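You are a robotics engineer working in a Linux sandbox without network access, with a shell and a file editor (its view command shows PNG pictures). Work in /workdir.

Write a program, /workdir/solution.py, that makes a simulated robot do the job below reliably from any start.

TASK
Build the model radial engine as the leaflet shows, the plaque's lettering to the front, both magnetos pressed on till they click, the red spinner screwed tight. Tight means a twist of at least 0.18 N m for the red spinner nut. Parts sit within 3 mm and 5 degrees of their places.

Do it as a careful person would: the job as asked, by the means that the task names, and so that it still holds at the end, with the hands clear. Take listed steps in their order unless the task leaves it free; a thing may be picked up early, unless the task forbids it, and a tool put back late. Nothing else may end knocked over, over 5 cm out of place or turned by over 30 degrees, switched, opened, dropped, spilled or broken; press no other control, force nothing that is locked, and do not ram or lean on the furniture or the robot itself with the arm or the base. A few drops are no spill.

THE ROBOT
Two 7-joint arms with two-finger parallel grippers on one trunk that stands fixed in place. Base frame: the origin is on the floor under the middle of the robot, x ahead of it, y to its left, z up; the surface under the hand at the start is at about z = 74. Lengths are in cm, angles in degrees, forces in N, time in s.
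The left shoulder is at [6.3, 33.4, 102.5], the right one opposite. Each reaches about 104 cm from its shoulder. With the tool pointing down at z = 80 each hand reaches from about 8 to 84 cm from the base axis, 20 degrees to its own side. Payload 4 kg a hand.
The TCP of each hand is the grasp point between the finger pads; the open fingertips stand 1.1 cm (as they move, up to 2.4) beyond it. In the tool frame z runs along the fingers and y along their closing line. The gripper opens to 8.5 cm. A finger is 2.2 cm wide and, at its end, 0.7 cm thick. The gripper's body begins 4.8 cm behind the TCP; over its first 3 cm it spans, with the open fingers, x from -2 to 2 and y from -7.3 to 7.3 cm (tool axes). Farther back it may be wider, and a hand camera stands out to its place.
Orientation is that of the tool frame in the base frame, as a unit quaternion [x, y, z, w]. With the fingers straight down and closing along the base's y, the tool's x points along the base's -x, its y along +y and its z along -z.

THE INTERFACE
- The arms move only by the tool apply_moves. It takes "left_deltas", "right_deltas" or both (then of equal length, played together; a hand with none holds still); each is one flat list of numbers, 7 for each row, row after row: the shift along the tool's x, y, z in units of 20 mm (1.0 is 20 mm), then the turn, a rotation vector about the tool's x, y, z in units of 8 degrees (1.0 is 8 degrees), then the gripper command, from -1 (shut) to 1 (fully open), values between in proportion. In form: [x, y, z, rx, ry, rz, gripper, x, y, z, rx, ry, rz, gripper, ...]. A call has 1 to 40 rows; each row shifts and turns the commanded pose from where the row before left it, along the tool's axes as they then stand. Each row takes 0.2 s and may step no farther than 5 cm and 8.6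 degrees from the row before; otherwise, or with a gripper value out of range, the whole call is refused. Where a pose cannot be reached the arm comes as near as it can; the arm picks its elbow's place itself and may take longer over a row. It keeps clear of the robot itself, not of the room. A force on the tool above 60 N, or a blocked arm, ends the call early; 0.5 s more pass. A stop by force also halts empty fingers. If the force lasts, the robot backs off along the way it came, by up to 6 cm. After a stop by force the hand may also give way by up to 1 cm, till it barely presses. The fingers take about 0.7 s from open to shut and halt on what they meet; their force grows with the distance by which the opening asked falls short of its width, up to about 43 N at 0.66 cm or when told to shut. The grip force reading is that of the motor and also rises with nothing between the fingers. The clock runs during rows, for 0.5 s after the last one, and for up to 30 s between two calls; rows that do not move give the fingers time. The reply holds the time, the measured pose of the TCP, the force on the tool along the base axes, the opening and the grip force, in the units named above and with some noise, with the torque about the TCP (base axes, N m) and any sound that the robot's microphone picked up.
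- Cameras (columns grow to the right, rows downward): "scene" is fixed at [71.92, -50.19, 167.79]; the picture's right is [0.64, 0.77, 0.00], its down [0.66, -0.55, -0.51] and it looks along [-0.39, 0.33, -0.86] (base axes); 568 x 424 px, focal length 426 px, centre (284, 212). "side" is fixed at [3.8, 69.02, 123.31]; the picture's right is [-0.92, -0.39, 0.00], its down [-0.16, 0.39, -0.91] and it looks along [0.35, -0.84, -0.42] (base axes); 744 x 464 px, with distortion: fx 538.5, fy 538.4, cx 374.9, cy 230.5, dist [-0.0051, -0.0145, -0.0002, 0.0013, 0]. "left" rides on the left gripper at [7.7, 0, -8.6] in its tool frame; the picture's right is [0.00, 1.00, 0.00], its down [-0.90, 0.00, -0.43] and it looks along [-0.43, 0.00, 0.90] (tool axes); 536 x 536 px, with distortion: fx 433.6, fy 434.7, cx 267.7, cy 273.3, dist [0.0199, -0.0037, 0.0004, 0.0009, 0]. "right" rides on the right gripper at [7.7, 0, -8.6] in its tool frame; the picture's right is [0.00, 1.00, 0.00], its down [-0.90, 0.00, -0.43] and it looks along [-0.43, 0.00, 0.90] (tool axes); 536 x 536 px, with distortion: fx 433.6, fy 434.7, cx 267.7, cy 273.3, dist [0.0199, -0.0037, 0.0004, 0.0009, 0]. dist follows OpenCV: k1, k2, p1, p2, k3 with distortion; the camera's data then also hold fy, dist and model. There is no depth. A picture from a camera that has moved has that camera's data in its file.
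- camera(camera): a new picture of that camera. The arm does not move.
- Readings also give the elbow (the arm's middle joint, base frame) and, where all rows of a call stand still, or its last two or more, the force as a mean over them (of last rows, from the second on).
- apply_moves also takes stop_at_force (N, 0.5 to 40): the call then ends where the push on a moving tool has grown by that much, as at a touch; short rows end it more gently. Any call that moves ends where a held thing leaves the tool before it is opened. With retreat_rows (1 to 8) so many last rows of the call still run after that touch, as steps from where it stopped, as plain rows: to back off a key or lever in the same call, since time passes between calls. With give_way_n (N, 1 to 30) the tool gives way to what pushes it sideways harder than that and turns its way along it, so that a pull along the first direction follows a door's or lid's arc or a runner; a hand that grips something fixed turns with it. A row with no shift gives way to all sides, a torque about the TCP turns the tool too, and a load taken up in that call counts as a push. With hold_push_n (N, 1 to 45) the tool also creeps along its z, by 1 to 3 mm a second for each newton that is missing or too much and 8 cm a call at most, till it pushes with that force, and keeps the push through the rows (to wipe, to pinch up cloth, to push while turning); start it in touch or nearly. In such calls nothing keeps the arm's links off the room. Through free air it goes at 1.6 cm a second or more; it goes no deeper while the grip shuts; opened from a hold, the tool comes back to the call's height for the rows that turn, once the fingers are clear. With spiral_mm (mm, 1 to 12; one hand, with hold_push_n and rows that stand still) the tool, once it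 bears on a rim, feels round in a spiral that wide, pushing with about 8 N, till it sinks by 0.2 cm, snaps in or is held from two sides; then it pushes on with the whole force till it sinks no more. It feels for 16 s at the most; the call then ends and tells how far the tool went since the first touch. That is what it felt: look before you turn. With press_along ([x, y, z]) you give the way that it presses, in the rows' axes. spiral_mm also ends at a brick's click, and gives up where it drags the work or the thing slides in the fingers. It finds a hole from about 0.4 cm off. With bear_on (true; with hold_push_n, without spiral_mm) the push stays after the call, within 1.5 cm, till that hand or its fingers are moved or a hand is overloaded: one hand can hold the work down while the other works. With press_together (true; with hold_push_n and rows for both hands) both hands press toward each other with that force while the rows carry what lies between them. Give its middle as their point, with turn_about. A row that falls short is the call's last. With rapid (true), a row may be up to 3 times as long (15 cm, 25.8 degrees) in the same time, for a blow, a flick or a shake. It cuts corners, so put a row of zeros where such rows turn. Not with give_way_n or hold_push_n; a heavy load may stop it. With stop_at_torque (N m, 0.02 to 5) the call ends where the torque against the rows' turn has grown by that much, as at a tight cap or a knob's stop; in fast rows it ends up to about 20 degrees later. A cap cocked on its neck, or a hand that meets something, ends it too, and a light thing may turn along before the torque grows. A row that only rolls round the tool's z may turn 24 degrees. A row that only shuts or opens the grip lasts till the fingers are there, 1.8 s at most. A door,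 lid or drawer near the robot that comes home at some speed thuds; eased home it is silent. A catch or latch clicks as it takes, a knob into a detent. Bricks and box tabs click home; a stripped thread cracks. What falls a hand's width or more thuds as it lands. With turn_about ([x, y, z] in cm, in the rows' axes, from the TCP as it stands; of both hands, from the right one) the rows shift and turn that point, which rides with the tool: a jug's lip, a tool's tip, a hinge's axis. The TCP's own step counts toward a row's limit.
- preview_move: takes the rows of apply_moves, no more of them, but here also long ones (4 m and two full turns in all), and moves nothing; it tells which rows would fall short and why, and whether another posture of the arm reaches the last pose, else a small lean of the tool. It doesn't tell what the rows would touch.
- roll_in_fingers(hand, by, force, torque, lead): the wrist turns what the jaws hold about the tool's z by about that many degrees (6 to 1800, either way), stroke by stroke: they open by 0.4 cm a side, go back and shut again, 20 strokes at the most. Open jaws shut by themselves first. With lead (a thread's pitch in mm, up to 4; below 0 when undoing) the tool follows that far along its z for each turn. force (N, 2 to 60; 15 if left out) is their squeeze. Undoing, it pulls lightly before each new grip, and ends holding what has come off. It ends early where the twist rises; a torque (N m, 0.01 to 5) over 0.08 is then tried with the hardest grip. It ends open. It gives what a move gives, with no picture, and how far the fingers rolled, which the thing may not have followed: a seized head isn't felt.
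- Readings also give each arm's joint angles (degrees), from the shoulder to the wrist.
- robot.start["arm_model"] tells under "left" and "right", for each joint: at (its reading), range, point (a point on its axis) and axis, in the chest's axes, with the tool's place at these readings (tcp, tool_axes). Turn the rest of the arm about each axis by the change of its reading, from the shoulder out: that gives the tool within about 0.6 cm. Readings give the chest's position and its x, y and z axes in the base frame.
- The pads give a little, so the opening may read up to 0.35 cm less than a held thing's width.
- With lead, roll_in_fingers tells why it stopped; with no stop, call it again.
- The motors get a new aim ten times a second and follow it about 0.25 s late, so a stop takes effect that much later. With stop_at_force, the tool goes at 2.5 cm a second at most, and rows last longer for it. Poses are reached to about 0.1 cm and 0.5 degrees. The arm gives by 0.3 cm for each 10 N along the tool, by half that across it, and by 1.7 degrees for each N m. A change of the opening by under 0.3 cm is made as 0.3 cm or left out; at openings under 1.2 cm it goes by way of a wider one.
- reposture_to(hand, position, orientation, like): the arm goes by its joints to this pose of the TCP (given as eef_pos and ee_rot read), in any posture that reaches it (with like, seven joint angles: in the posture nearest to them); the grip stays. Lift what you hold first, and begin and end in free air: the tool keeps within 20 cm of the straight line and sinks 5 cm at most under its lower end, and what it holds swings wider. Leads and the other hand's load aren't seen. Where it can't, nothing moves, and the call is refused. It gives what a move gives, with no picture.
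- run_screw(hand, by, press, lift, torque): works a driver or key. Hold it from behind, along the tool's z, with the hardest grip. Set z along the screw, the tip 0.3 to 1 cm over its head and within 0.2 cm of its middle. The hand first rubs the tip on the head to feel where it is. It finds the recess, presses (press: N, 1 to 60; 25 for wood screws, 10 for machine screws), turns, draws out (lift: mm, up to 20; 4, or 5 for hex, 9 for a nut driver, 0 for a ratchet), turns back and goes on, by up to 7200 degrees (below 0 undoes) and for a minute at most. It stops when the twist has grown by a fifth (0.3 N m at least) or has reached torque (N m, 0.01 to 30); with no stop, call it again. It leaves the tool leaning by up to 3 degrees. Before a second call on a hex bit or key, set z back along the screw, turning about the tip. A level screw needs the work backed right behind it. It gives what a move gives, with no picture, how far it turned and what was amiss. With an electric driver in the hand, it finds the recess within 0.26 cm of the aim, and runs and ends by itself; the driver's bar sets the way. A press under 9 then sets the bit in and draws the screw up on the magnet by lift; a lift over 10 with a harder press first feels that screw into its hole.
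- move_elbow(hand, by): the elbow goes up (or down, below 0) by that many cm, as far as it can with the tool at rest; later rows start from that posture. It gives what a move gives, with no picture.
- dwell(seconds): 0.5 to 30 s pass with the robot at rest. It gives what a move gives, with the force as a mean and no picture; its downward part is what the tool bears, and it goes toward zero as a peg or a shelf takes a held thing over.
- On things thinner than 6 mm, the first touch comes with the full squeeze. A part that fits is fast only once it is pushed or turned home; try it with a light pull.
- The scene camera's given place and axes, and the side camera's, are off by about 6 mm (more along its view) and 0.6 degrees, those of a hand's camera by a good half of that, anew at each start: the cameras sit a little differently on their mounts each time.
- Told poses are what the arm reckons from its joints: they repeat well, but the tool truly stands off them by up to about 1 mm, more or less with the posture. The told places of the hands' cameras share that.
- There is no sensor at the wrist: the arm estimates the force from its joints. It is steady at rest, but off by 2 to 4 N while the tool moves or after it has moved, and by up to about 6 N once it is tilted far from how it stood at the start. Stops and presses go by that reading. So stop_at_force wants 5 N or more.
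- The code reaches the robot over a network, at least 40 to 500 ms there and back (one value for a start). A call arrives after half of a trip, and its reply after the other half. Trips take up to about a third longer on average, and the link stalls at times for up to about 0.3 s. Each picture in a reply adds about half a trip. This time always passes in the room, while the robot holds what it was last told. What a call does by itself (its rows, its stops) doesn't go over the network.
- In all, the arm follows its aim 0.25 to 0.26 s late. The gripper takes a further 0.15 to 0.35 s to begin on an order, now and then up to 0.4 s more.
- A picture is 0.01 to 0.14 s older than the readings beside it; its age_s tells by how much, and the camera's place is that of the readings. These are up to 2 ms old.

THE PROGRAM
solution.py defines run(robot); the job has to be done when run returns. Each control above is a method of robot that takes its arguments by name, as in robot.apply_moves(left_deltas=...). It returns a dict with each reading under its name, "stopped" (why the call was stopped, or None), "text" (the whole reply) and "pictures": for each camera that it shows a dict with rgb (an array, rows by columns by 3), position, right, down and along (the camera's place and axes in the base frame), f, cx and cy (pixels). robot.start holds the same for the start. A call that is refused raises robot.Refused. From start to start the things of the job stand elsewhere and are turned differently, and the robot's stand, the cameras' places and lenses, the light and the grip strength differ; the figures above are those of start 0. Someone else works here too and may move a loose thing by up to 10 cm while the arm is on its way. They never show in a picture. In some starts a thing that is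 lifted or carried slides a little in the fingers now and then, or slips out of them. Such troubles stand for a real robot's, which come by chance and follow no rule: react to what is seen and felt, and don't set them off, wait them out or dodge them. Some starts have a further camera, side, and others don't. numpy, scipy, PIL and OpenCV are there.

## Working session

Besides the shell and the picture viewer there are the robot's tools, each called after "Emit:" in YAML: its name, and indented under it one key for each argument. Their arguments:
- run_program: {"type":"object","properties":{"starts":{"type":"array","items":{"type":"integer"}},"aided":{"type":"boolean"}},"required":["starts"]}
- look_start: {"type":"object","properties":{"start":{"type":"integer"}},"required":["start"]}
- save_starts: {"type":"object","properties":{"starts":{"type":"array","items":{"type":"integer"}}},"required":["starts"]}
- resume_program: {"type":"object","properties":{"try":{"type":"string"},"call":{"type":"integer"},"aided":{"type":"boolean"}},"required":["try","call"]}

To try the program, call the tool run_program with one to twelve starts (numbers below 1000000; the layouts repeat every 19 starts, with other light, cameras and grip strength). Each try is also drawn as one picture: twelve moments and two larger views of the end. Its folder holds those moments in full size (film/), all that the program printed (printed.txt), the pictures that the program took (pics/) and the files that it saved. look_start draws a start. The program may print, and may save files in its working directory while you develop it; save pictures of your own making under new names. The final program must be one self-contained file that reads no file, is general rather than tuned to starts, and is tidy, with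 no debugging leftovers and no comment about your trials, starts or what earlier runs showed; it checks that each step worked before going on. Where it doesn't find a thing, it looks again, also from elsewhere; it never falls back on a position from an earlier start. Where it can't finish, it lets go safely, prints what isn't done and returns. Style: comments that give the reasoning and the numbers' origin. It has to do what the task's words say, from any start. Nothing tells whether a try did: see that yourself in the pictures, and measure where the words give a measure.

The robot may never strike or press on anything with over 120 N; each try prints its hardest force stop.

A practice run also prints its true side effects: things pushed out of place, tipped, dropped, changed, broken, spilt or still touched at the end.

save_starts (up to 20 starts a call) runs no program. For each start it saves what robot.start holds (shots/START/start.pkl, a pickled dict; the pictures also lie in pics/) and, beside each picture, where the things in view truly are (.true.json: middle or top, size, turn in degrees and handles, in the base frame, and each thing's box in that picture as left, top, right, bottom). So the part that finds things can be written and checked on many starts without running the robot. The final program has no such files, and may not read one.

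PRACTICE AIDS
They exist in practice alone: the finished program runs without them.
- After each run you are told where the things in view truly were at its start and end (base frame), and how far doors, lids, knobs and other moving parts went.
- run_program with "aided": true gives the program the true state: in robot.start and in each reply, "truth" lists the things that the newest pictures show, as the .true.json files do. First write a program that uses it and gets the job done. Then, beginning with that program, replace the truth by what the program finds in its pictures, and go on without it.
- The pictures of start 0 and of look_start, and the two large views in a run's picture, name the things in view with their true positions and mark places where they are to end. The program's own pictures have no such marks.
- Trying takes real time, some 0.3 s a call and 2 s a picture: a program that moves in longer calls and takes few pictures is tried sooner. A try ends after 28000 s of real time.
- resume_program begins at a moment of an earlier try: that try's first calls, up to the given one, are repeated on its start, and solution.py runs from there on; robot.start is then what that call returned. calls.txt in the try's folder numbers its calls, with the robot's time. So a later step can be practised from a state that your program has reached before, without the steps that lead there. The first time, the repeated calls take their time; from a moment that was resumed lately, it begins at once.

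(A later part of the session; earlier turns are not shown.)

```bash
cd /workdir; ls; wc -l src/*.py; cat build.sh
```

```text
build.sh
pics
runs
shots
solution.py
src
start0
v
    38 src/base0.py
    55 src/base1.py
    89 src/dev.py
    66 src/exp1.py
    17 src/exp2.py
    69 src/exp3.py
    66 src/exp4.py
    63 src/exp5.py
    56 src/exph.py
   108 src/log.py
   243 src/p10_geo.py
   244 src/p20_parts.py
   206 src/p30_view.py
   282 src/p40_find.py
   170 src/p50_hand.py
   212 src/p60_plan.py
   562 src/p70_job.py
    31 src/util.py
  2577 total
#!/bin/sh
cd /workdir; cat src/p[0-9]*.py $1 > solution.py
```

```bash
cd /workdir; cat src/p10_geo.py src/p20_parts.py
```

```text
import collections
import contextlib
import copy
import functools
import itertools

import cv2
import numpy as np
from scipy import ndimage
from scipy.spatial.transform import Rotation

# ---------------------------------------------------------------------------
# Geometry: lengths in cm, angles in degrees, poses as 4 x 4 matrices
# ---------------------------------------------------------------------------

X, Y, UP = np.eye(3)
norm = np.linalg.norm
inv = np.linalg.inv


def unit(v):
    return v / np.maximum(norm(v, axis=-1, keepdims=True), 1e-9)


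def most(v):
    """The largest of each three coordinates."""
    return np.maximum(np.maximum(v[..., 0], v[..., 1]), v[..., 2])


def wrap(angle, period=360):
    return (angle + period / 2) % period - period / 2


def rot(vector):
    return Rotation.from_rotvec(np.array(vector, float), degrees=True).as_matrix()


def rotvec(R):
    return Rotation.from_matrix(R[:3, :3]).as_rotvec(degrees=True)


def flat(angle):
    """The level unit vector(s) at this bearing."""
    a = np.radians(angle)
    return np.stack([np.cos(a), np.sin(a), 0 * a], -1)


def bearing(v):
    return np.degrees(np.arctan2(v[..., 1], v[..., 0]))


def swing(a, b):
    """The shortest rotation vector that takes direction a to direction b."""
    axis = np.cross(a, b)
    return unit(axis) * np.degrees(np.arctan2(norm(axis), np.dot(a, b)))


def angle(a, b):
    return np.degrees(np.arctan2(norm(np.cross(a, b), axis=-1), (a * b).sum(-1)))


def pose(p=(0, 0, 0), R=np.eye(3)):
    T = np.eye(4)
    T[:3, :3], T[:3, 3] = R, p
    return T


def turn(vector):
    return pose(R=rot(vector))


def shifted(T, by):
    return pose(T[:3, 3] + by, T[:3, :3])


def turned(T, vector):
    """T turned about its own origin; the vector is in the outer frame."""
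    return pose(T[:3, 3], rot(vector) @ T[:3, :3])


def apply(T, points):
    return np.asarray(points) @ T[:3, :3].T + T[:3, 3]


def apart(A, B):
    return norm(A[:3, 3] - B[:3, 3])


def grid(*axes):
    return np.stack(np.meshgrid(*axes, indexing="ij"), -1).reshape(-1, len(axes)).astype(float)


def span(a, b, step):
    """From a to b, both included, in steps of at most this size."""
    return np.linspace(a, b, int(np.ceil(abs(b - a) / step - 1e-6)) + 1)


class Shape:
    """A rigid thing: the edges and colours that show in a picture, and its solid."""

    def __init__(self, spacing=0.15):
        self.spacing = spacing
        self.edges = np.zeros((0, 7))  # point, direction and weight of samples on sharp edges
        self.bevels = np.zeros((0, 12))  # point, the two faces' normals, radius, weights as outline and as crease
        self.hoops = np.zeros((0, 9))  # centre, axis, radius, taper and weight of circles on round faces
        self.hull = np.zeros((0, 3))  # points that may touch the ground
        self.paints = []  # (colour, points)
        self.solids = []  # functions: points -> distance outside the solid
        self.crispness = 1.0  # how well its edges show, compared with those of most parts
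        self.sketches = {}

    def enclose(self, points):
        self.hull = np.r_[self.hull, points]
        self.half = np.ptp(self.hull, axis=0) / 2
        self.middle = self.hull.min(0) + self.half
        self.radius = norm(self.hull - self.middle, axis=1).max()

    def distance(self, points):
        return np.min([solid(points) for solid in self.solids], axis=0)

    def distance_at(self, T, points):
        """The same for the shape at pose T; from 2 cm on, it is the distance from its bounding box."""
        local = (points - T[:3, 3]) @ T[:3, :3]
        distance = most(np.abs(local - self.middle) - self.half)
        near = distance < 2
        if near.any():
            distance[near] = self.distance(local[near])
        return distance

    def dots(self, a, b, spacing=None):
        a, b = np.array(a, float), np.array(b, float)
        n = max(1, round(norm(b - a) / (spacing or self.spacing)))
        return a + np.outer((np.arange(n) + 0.5) / n, b - a)

    def line(self, a, b, weight=1.0, spacing=None):
        points = self.dots(a, b, spacing)
        self.edges = np.r_[self.edges, np.c_[points, [[*unit(np.subtract(b, a)), weight]] * len(points)]]

    def loop(self, corners, **how):
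        for a, b in zip(corners, np.roll(corners, -1, axis=0)):
            self.line(a, b, **how)

    def ring(self, radius, z, frame=np.eye(4), weight=1.0):
        n = int(np.clip(2 * np.pi * radius / self.spacing, 20, 72))
        a = np.arange(n) * 360 / n
        rows = np.c_[apply(frame, radius * flat(a) + z * UP), flat(a + 90) @ frame[:3, :3].T, [weight] * n]
        self.edges = np.r_[self.edges, rows]

    def lathe(self, profile, frame=np.eye(4), bore=0.0, weight=1.0):
        """A turned body; the profile lists (radius, z) with rising z."""
        radii, heights = np.array(profile, float).T
        back = inv(frame)
        for (r0, z0), (r1, z1) in zip(profile, profile[1:]):
            if z1 - z0 > self.spacing / 2:
                self.hoops = np.r_[self.hoops, [[*apply(frame, UP * z), *frame[:3, 2], r, (r1 - r0) / (z1 - z0), weight]
                                                for r, z in self.dots((r0, z0), (r1, z1))]]
        for r, z in profile:
            self.enclose(apply(frame, flat(np.arange(0, 360, 22.5)) * r + UP * z))

        def solid(points):
            p = apply(back, points)
            r, z = np.hypot(p[..., 0], p[..., 1]), p[..., 2]
            out = np.maximum(r - np.interp(z, heights, radii), np.maximum(heights[0] - z, z - heights[-1]))
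            return np.maximum(out, bore - r) if bore else out
        self.solids.append(solid)

    def dome(self, profile):
        """Rings at a profile's bends, which show only where they are the outline."""
        a = np.arange(0, 360, 7.5)
        for before, here, after in zip(profile, profile[1:], profile[2:]):
            faces = [flat(a) * dz - UP * dr for dr, dz in unit(np.diff([before, here, after], axis=0))]
            self.bevels = np.r_[self.bevels, np.c_[flat(a) * here[0] + UP * here[1], faces[0], faces[1], [(0, 1, 0)] * len(a)]]

    def box(self, xs, ys, zs, bevel=0.0, weights=(0, 0)):
        """A box with rounded edges, which count with these weights as its outline and inside it."""
        corners = grid(xs, ys, zs)
        middle, half = corners.mean(0), np.ptp(corners, axis=0) / 2 - bevel
        for a, b in itertools.combinations(grid(*[(-1, 1)] * 3), 2):
            if any(weights) and np.count_nonzero(a != b) == 1:
                points = self.dots(middle + a * half, middle + b * half)
                self.bevels = np.r_[self.bevels, np.c_[points, [[*np.diag(a)[a == b].ravel(), bevel, *weights]] * len(points)]]
        self.enclose(corners)

        def solid(points):
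            out = np.abs(points - middle) - half
            return norm(np.maximum(out, 0), axis=-1) + np.minimum(most(out), 0) - bevel
        self.solids.append(solid)

    def paint(self, colour, points):
        self.paints.append((colour, np.array(points, float)))

    def paint_rings(self, colour, rings, frame=np.eye(4)):
        around = flat(np.arange(0, 360, 30.0))
        self.paint(colour, apply(frame, np.concatenate([around * r + UP * z for r, z in rings])))

    def add(self, other, T, drawn):
        """Take in another shape: its solid and colours, and if drawn also its sharp edges."""
        self.enclose(apply(T, other.hull))
        self.paints += [(colour, apply(T, points)) for colour, points in other.paints]
        self.sketches = {}
        if drawn:
            points, runs, weights = np.split(other.edges, [3, 6], axis=1)
            self.edges = np.r_[self.edges, np.c_[apply(T, points), runs @ T[:3, :3].T, weights]]
        self.solids.append(lambda points: other.distance_at(T, points))

    def unhidden(self, points, eye):
        """Which points the shape does not hide from an eye (both in its own frame)."""
        rays = points[:, None] + unit(eye - points)[:, None] * np.geomspace(0.12, 2 * self.radius, 24)[:, None]
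        return self.distance(rays).min(1, initial=1) > -0.025

    def outlines(self, eye):
        """Samples, like those of self.edges, on all lines that the shape draws for an eye."""
        core, one, other, (bevel, outer, inner) = *np.split(self.bevels[:, :9], 3, axis=1), self.bevels[:, 9:].T
        a, b = ((face * (eye - core)).sum(1, keepdims=True) for face in (one, other))
        normal = unit(np.where(a * b < 0, np.abs(b) * one + np.abs(a) * other, one + other))
        weight = np.where(a * b < 0, outer[:, None], inner[:, None] * (a > 0))
        rows = [self.edges, np.c_[core + bevel[:, None] * normal, unit(np.cross(one, other)), weight]]
        centre, axis, radius, taper, weight = np.split(self.hoops, [3, 6, 7, 8], axis=1)
        height = ((eye - centre) * axis).sum(1, keepdims=True)
        out = eye - centre - height * axis
        cosine = np.clip((radius + taper * height) / (norm(out, axis=1, keepdims=True) + 1e-9), -1, 1)
        for side in (-1, 1):  # the two places on each hoop at which the line of sight grazes the face
            spoke = cosine * unit(out) + side * np.sqrt(1 - cosine ** 2) * np.cross(axis, unit(out))
            rows.append(np.c_[centre + radius * spoke, unit(axis + taper * spoke), weight * (np.abs(cosine) < 1)])
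        return np.concatenate(rows)

    def contours(self, eye):
        """Those of the outlines that show."""
        rows = self.outlines(eye)
        rows = rows[rows[:, 6] > 0]
        return rows[self.unhidden(rows[:, :3], eye)]

    def sketch(self, eye):
        """Thinned contours and the paints that show, kept for each of some 200 directions of view."""
        key = tuple(np.round(unit(eye - self.middle) * 4))
        if key not in self.sketches:
            eye = self.middle + unit(np.array(key)) * 35
            rows = self.contours(eye)
            paints = [(colour, points[self.unhidden(points, eye)]) for colour, points in self.paints]
            self.sketches[key] = rows[::1 + len(rows) // 160], [paint for paint in paints if len(paint[1])]
        return self.sketches[key]


# ---------------------------------------------------------------------------
# The kit and the gripper. Sizes are measured on calibrated close-up pictures.
# ---------------------------------------------------------------------------

BENCH = 74.0  # the bench top, as the task states
BOARD = 0.9  # thickness of the two wooden boards on which the kit is laid out

# The stand's frame: origin on the bench under the shaft, x toward the plaque, z up.
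DECK, GROOVE_X, GROOVE_TOP = 1.73, 10.08, 2.6
CASE_TOP, CASE_FACE, SLOT_FLOOR, SLOT_BACK = 10.54, 3.68, 7.93, 2.97
SLOTS = 180 + np.arange(7) * 360 / 7
STUD_Y, STUD_TOP, SHAFT_TOP = 2.57, 13.27, 19.9
BORE = 0.415


def fingertip(gap):
    """How far the fingertips stand beyond the TCP: they swing on 5.7 cm links, from 1.1 (open) to 2.4 (shut)."""
    return np.sqrt(5.715 ** 2 - (gap / 2 - 0.55) ** 2) - 3.27


def finger_boxes(gap, margin=0.0):
    """Corners of boxes around each finger's pad, its backing and its joint, in the tool's frame."""
    tip, m = fingertip(gap), margin
    return [grid([-wide - m, wide + m], [side * (gap / 2 - m), side * (gap / 2 + thick + m)], [tip - high, tip - low + m])
            for side in (-1, 1) for wide, thick, low, high in ((1.1, 0.7, 0, 3.8), (1.1, 1.35, 0.7, 4), (1.4, 3.1, 4, 5.5))]


def stand_shape():
    s = Shape(0.2)
    s.box([-6.5, 11.3], [-6.5, 6.5], [0, DECK])
    for z in (0, DECK):
        s.loop([(-6.5, -6.5, z), (11.3, -6.5, z), (11.3, 6.5, z), (-6.5, 6.5, z)], spacing=0.5)
    s.box([GROOVE_X - 0.5, GROOVE_X + 0.5], [-3.15, 3.15], [DECK, GROOVE_TOP])
    for x, y in ((0.21, 2.85), (0.49, 3.15)):
        s.loop([(GROOVE_X + i * x, j * y, GROOVE_TOP) for i, j in ((-1, -1), (1, -1), (1, 1), (-1, 1))], spacing=0.3)
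    corner = CASE_FACE * np.tan(np.pi / 7)
    half = [(SLOT_BACK, 1.17), (3.51, 1.17), (3.51, 0.87), (CASE_FACE, 0.87), (CASE_FACE, corner)]
    face = [(x, -y, CASE_TOP) for x, y in half[-2::-1]] + [(x, y, CASE_TOP) for x, y in half]
    s.loop(np.concatenate([apply(turn(UP * a), face) for a in SLOTS]))
    for a in SLOTS:
        for end in ((CASE_FACE, -corner, 7.5), (CASE_FACE, corner, CASE_TOP)):
            s.line(*apply(turn(UP * a), [end, (CASE_FACE, corner, 7.5)]), spacing=0.3)
    s.solids.append(lambda p: np.maximum((p @ flat(SLOTS).T).max(-1) - CASE_FACE,
                                         np.maximum(p[..., 2] - CASE_TOP, 7.5 - p[..., 2])))
    s.lathe([(2.4, DECK), (2.4, 2.1), (1.5, 2.2), (1.5, 6.4), (3.2, 6.5), (3.2, 7.5)], weight=0)
    for y, top in ((0, SHAFT_TOP), (-STUD_Y, STUD_TOP), (STUD_Y, STUD_TOP)):
        s.lathe([(0.4, CASE_TOP), (0.4, top - 0.25), (0.29, top)], pose(Y * y))
        s.ring(0.29, top, pose(Y * y))
    s.paint_rings("slate", [(1.5, CASE_TOP), (2.5, CASE_TOP)])
    s.paint("walnut", grid(span(-5.7, 10.5, 1.5), span(-5.7, 5.7, 1.5), [DECK]))
    s.paint("brass", grid([GROOVE_X - 0.35, GROOVE_X + 0.35], span(-3, 3, 0.5), [GROOVE_TOP]))
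    return s


def board_shape():
    s = Shape(0.7)
    s.box([-14.95, 14.95], [-12.95, 12.95], [0, BOARD], 0, (1, 0.3))
    s.paint("wood", grid(span(-14, 14, 4), span(-12, 12, 4), [BOARD]))
    return s


def tub_shape():
    """The tub of rags beside the kit, of which only the rim shows well."""
    s = Shape(0.7)
    s.box([-20.2, 20.2], [-14.2, 14.2], [0, 8.7])
    s.loop([np.sign(flat(corner + 45)) * [17, 11, 0] + 3 * flat(corner + a) + UP * 8.8
            for corner in range(0, 360, 90) for a in range(0, 91, 15)])
    return s


def leaflet_shape():
    """An A3 sheet that leans back by 30 degrees from the y axis, with the printed lines between its steps."""
    s, sheet = Shape(1.0), turn(Y * 30)
    corners = apply(sheet, [(0, -21, 0), (0, 21, 0), (0, 21, 29.7), (0, -21, 29.7)])
    s.loop(corners)
    for ends in [grid([0], [-20, 20], [z]) for z in (9.7, 18.6)] + [grid([0], [y], [1, 27]) for y in (-4, 12.1)]:
        s.line(*apply(sheet, ends), 0.5)
    s.enclose(corners)
    s.solids.append(lambda p: np.maximum(most(np.abs(p - s.middle) - s.half), -p @ sheet[:3, 0]))
    return s


def plain_box(xs, ys, zs):
    s = Shape()
    s.box(xs, ys, zs)
    return s


def drum(radius, low, high):
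    """Corners round an upright cylinder."""
    return np.concatenate([flat(np.arange(0, 360, 30.0)) * radius + UP * z for z in span(low, high, 2)])


def cylinder_shape():
    """Origin in the back of the flange, x along the barrel, the push rods toward z."""
    s = Shape(0.14)
    s.box([0, 0.225], [-0.971, 0.971], [-1.256, 1.256], 0, (2, 2))
    axis, fins, head_end = turn(Y * 90), 1.134, 4.804
    s.lathe([(0.661, 0.225), (0.661, 0.816)], axis, weight=0.5)
    s.lathe([(fins, 0.816), (fins, 3.42)], axis, weight=0.6)  # the fins make a ragged outline
    s.lathe([(1.269, 3.42), (1.269, head_end)], axis, weight=0.6)
    s.ring(fins, 0.816, axis, 0.4)
    for side in (-1, 1):
        s.box([head_end, 5.846], [side * 0.332, side * 1.121], [-0.472, 1.442], 0.255, (0.8, 0))  # rocker box
        s.box([5.846, 6.005], [side * 0.454, side * 1.008], [-0.26, 1.227], 0.04, (1.2, 0))  # its dark lid
        s.box([0.768, 0.948], [side * 0.127, side * 0.402], [0.9, 1.45], 0.03, (1.2, 0))  # tappet
        foot, rod = np.array([0.948, side * 0.294, 1.293]), np.array([3.856, side * 0.436, 0.032])
        s.lathe([(0.123, 0), (0.123, norm(rod))], pose(foot, rot(swing(UP, rod))))
    s.paint_rings("black", [(fins, x) for x in (1.1, 1.7, 2.3, 2.9)], axis)
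    s.paint("steel", np.r_[grid([5.1, 5.3, 5.5], [-0.85, -0.6, 0.6, 0.85], [-0.472, 1.442]),
                           grid([5.1, 5.5], [-1.121, 1.121], [0, 0.5, 1])])
    return s


def plaque_shape():
    """Origin in the middle of its lower edge, the lettering toward x."""
    s = Shape(0.2)
    s.crispness = 0.8  # its faces mirror the ground
    s.box([-0.15, 0.15], [-2.8, 2.8], [0, 2.7])
    for x, y in grid([-0.15, 0.15], [-2.8, 2.8]):
        s.line((x, y, 0.3), (x, y, 2.7), 2)
        s.line((x, 0, 2.7), (x, y, 2.7))
        s.line((x, 0, 0), (x, y, 0), 0.2)  # mostly hidden by rails or groove
        s.line((0, y, 2.7), (0.6 * x, y, 2.7), 1.5, 0.05)
    s.paint("brass", grid([-0.15, 0.15], span(-2.5, 2.5, 0.5), [1.3, 1.9, 2.5]))
    s.paint("brass", grid([0], span(-2.6, 2.6, 0.3), [2.7]))
    return s


def turned_shape(profile, rings, paints, bore=BORE):
    """A round part: origin in the middle of its foot. Rings and paints are given as (radius, z)."""
    s = Shape()
    s.lathe(profile, bore=bore)
    for ring in rings:
        s.ring(*ring)
    if bore:
        s.ring(bore, 0, weight=2)
        s.ring(bore, profile[-1][1], weight=2)
    for colour, places in paints.items():
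        s.paint_rings(colour, places)
    return s


def washer_shape(radius, height, colour):
    middle, rims = (radius + BORE) / 2, [(radius, 0), (radius, height)]
    painted = [(middle, 0), (middle, height)] + [(radius, height / 2)] * (colour == "brass")
    return turned_shape(rims, rims, {colour: painted})


def gear_shape():
    profile = [(1.89, 0), (1.89, 0.77), (0.78, 0.78), (0.78, 1.4)]
    s = turned_shape(profile, profile[2:], {"brass": [(1.0, 0.77), (1.5, 0.77), (0.6, 1.4), (1.2, 0)]})
    for rim in profile[:2]:
        s.ring(*rim, weight=0.4)  # the teeth make a ragged outline
    return s


def cover_shape():
    profile = [(3.6, 0), (3.6, 0.3), (3.43, 0.31), (3.43, 1.83), (1.47, 1.84), (1.47, 2.8)]
    s = turned_shape(profile, profile[:1] + profile[3:], {"slate": [(1.0, 2.8), (2.0, 1.83), (3.2, 1.83), (3.2, 0)]})
    for y in (-STUD_Y, STUD_Y):
        s.ring(0.41, 1.83, pose(Y * y), 2)
    return s


def nose_shape():
    profile = [(1.5, 0), (1.5, 0.87), (1.09, 2.2)]
    return turned_shape(profile, profile[::2], {"steel": [(0.72, 2.2), (1.0, 0)]})


def magneto_shape():
    profile = [(0.9, 0), (0.9, 1.54), (0.86, 1.55), (0.86, 1.99), (0.65, 2.125), (0.2, 2.2)]
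    paints = {"black": [(0.9, 0.4), (0.9, 0.9)], "maroon": [(0.3, 2.2), (0.86, 1.99), (0.86, 1.6)]}
    return turned_shape(profile, profile[:2] + profile[3:4], paints, 0)


def spinner_shape():
    band = [(1.368, 0), (1.368, 0.9)]
    dome = [(1.353, 0.91), (1.321, 1.4), (1.231, 1.85), (1.09, 2.25), (0.887, 2.6), (0.627, 2.9), (0.389, 3.1), (0.05, 3.2)]
    s = turned_shape(band + dome, [band[0], (0.4, 0)], {"red": dome[:-1] + [(1.368, 0.3), (1.0, 0)]}, 0)
    s.dome(band + dome[:1])
    s.dome(dome)
    return s


def propeller_shape():
    """The blades lie along y."""
    s = washer_shape(1.4, 1.4, "brown")
    s.crispness = 0.6  # rounded wood on wood
    # Along a blade: distance from the hub, half the width, and how far one edge rises and the other sinks.
    stations = [(1.4, 0.71, 0.32), (3.2, 0.75, 0.5), (6.5, 1.14, 0.54), (10.5, 0.97, 0.25), (11.8, 0.68, 0.2), (12.5, 0.15, 0)]
    for side in (-1, 1):
        for edge in (-1, 1):
            rim = [(side * edge * wide, side * y, 0.71 - edge * rise) for y, wide, rise in stations]
            s.enclose(rim)
            for a, b in zip(rim, rim[1:]):
                s.line(a, b, 0.7, 0.4)
        s.paint("brown", grid([-0.3, 0.3], side * span(2, 11, 0.7), [0.9]))
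        s.paint("yellow", grid([-0.25, 0, 0.25], side * span(11.55, 12.05, 0.15), [0.9]))
    s.solids.append(lambda p: np.maximum(most(np.abs(p - UP * 0.7) - [0.9, 12.5, 0.2]), 0.5 - np.abs(p[..., 1])))
    return s


# The parts in the leaflet's order, with their seats in the stand's frame.
SEATS = {"plaque": [pose([GROOVE_X, 0, 1.95])],
         "cylinder": [turn(UP * a) @ pose([3.12, 0, 9.2]) for a in SLOTS],
         "cam gear": [pose(UP * 10.56)],
         "front cover": [pose(UP * 10.56)],
         "magneto": [pose([0, y, 12.36]) for y in (-STUD_Y, STUD_Y)],
         "nose case": [pose(UP * 13.36)],
         "thrust collar": [pose(UP * 15.56)],
         "propeller": [pose(UP * 16.56)],
         "hub plate": [pose(UP * 17.96)],
         "spinner": [pose(UP * 18.76)]}
STAND, RAILS = stand_shape(), plain_box([-0.75, 0.75], [-1.9, 1.9], [0, 0.9])  # the plaque starts between two rails
BLADES = plain_box([-1.2, 1.2], [-12.5, 12.5], [-1, 1.25])  # the room that the hands leave the fitted propeller
SHAPES = {"board": board_shape(), "tub": tub_shape(), "leaflet": leaflet_shape(),
          "plaque": plaque_shape(), "cylinder": cylinder_shape(), "cam gear": gear_shape(), "front cover": cover_shape(),
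          "magneto": magneto_shape(), "nose case": nose_shape(), "thrust collar": washer_shape(1.0, 1.0, "brass"),
          "propeller": propeller_shape(), "hub plate": washer_shape(1.4, 0.8, "steel"), "spinner": spinner_shape()}


def box_points(corners, step):
    """Points on the faces of an upright box."""
    low, high = corners.min(0), corners.max(0)
    points = grid(*(span(a, b, step) for a, b in zip(low, high)))
    return points[(np.isclose(points, low) | np.isclose(points, high)).any(1)]


# The knuckles, the box behind the hand, the camera with its stalk, the white sensor head and the wrist.
BODY = np.concatenate(
    [box_points(grid(*box), 1.0) for box in (
        ([-2, 2], [-6.3, 6.3], [-9.5, -6]), ([-2, 2], [-5.3, 5.3], [-6, -4.75]), ([-5.4, -2.7], [-1.6, 1.6], [-12, -8.3]),
        ([6.3, 9.5], [-1.4, 1.4], [-11.5, -8.4]), ([3.5, 6.5], [-0.5, 0.5], [-12, -10.4]), ([3.5, 7.8], [-4.5, 4.5], [-16.5, -14.2]))]
    + [3.9 * flat(np.arange(0, 360, 20.0)) - UP * z for z in (10.2, 12, 14, 17, 20, 24, 28)])


@functools.lru_cache(None)
def finger_points(shut, wide):
    """Points on the open fingers, and on the tips of the shut ones."""
    tips = np.concatenate([box_points(corners, 0.4) for corners in finger_boxes(shut)])
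    return np.concatenate([box_points(corners, 0.55) for corners in finger_boxes(wide)] + [tips[tips[:, 2] > fingertip(shut) - 0.8]])
```

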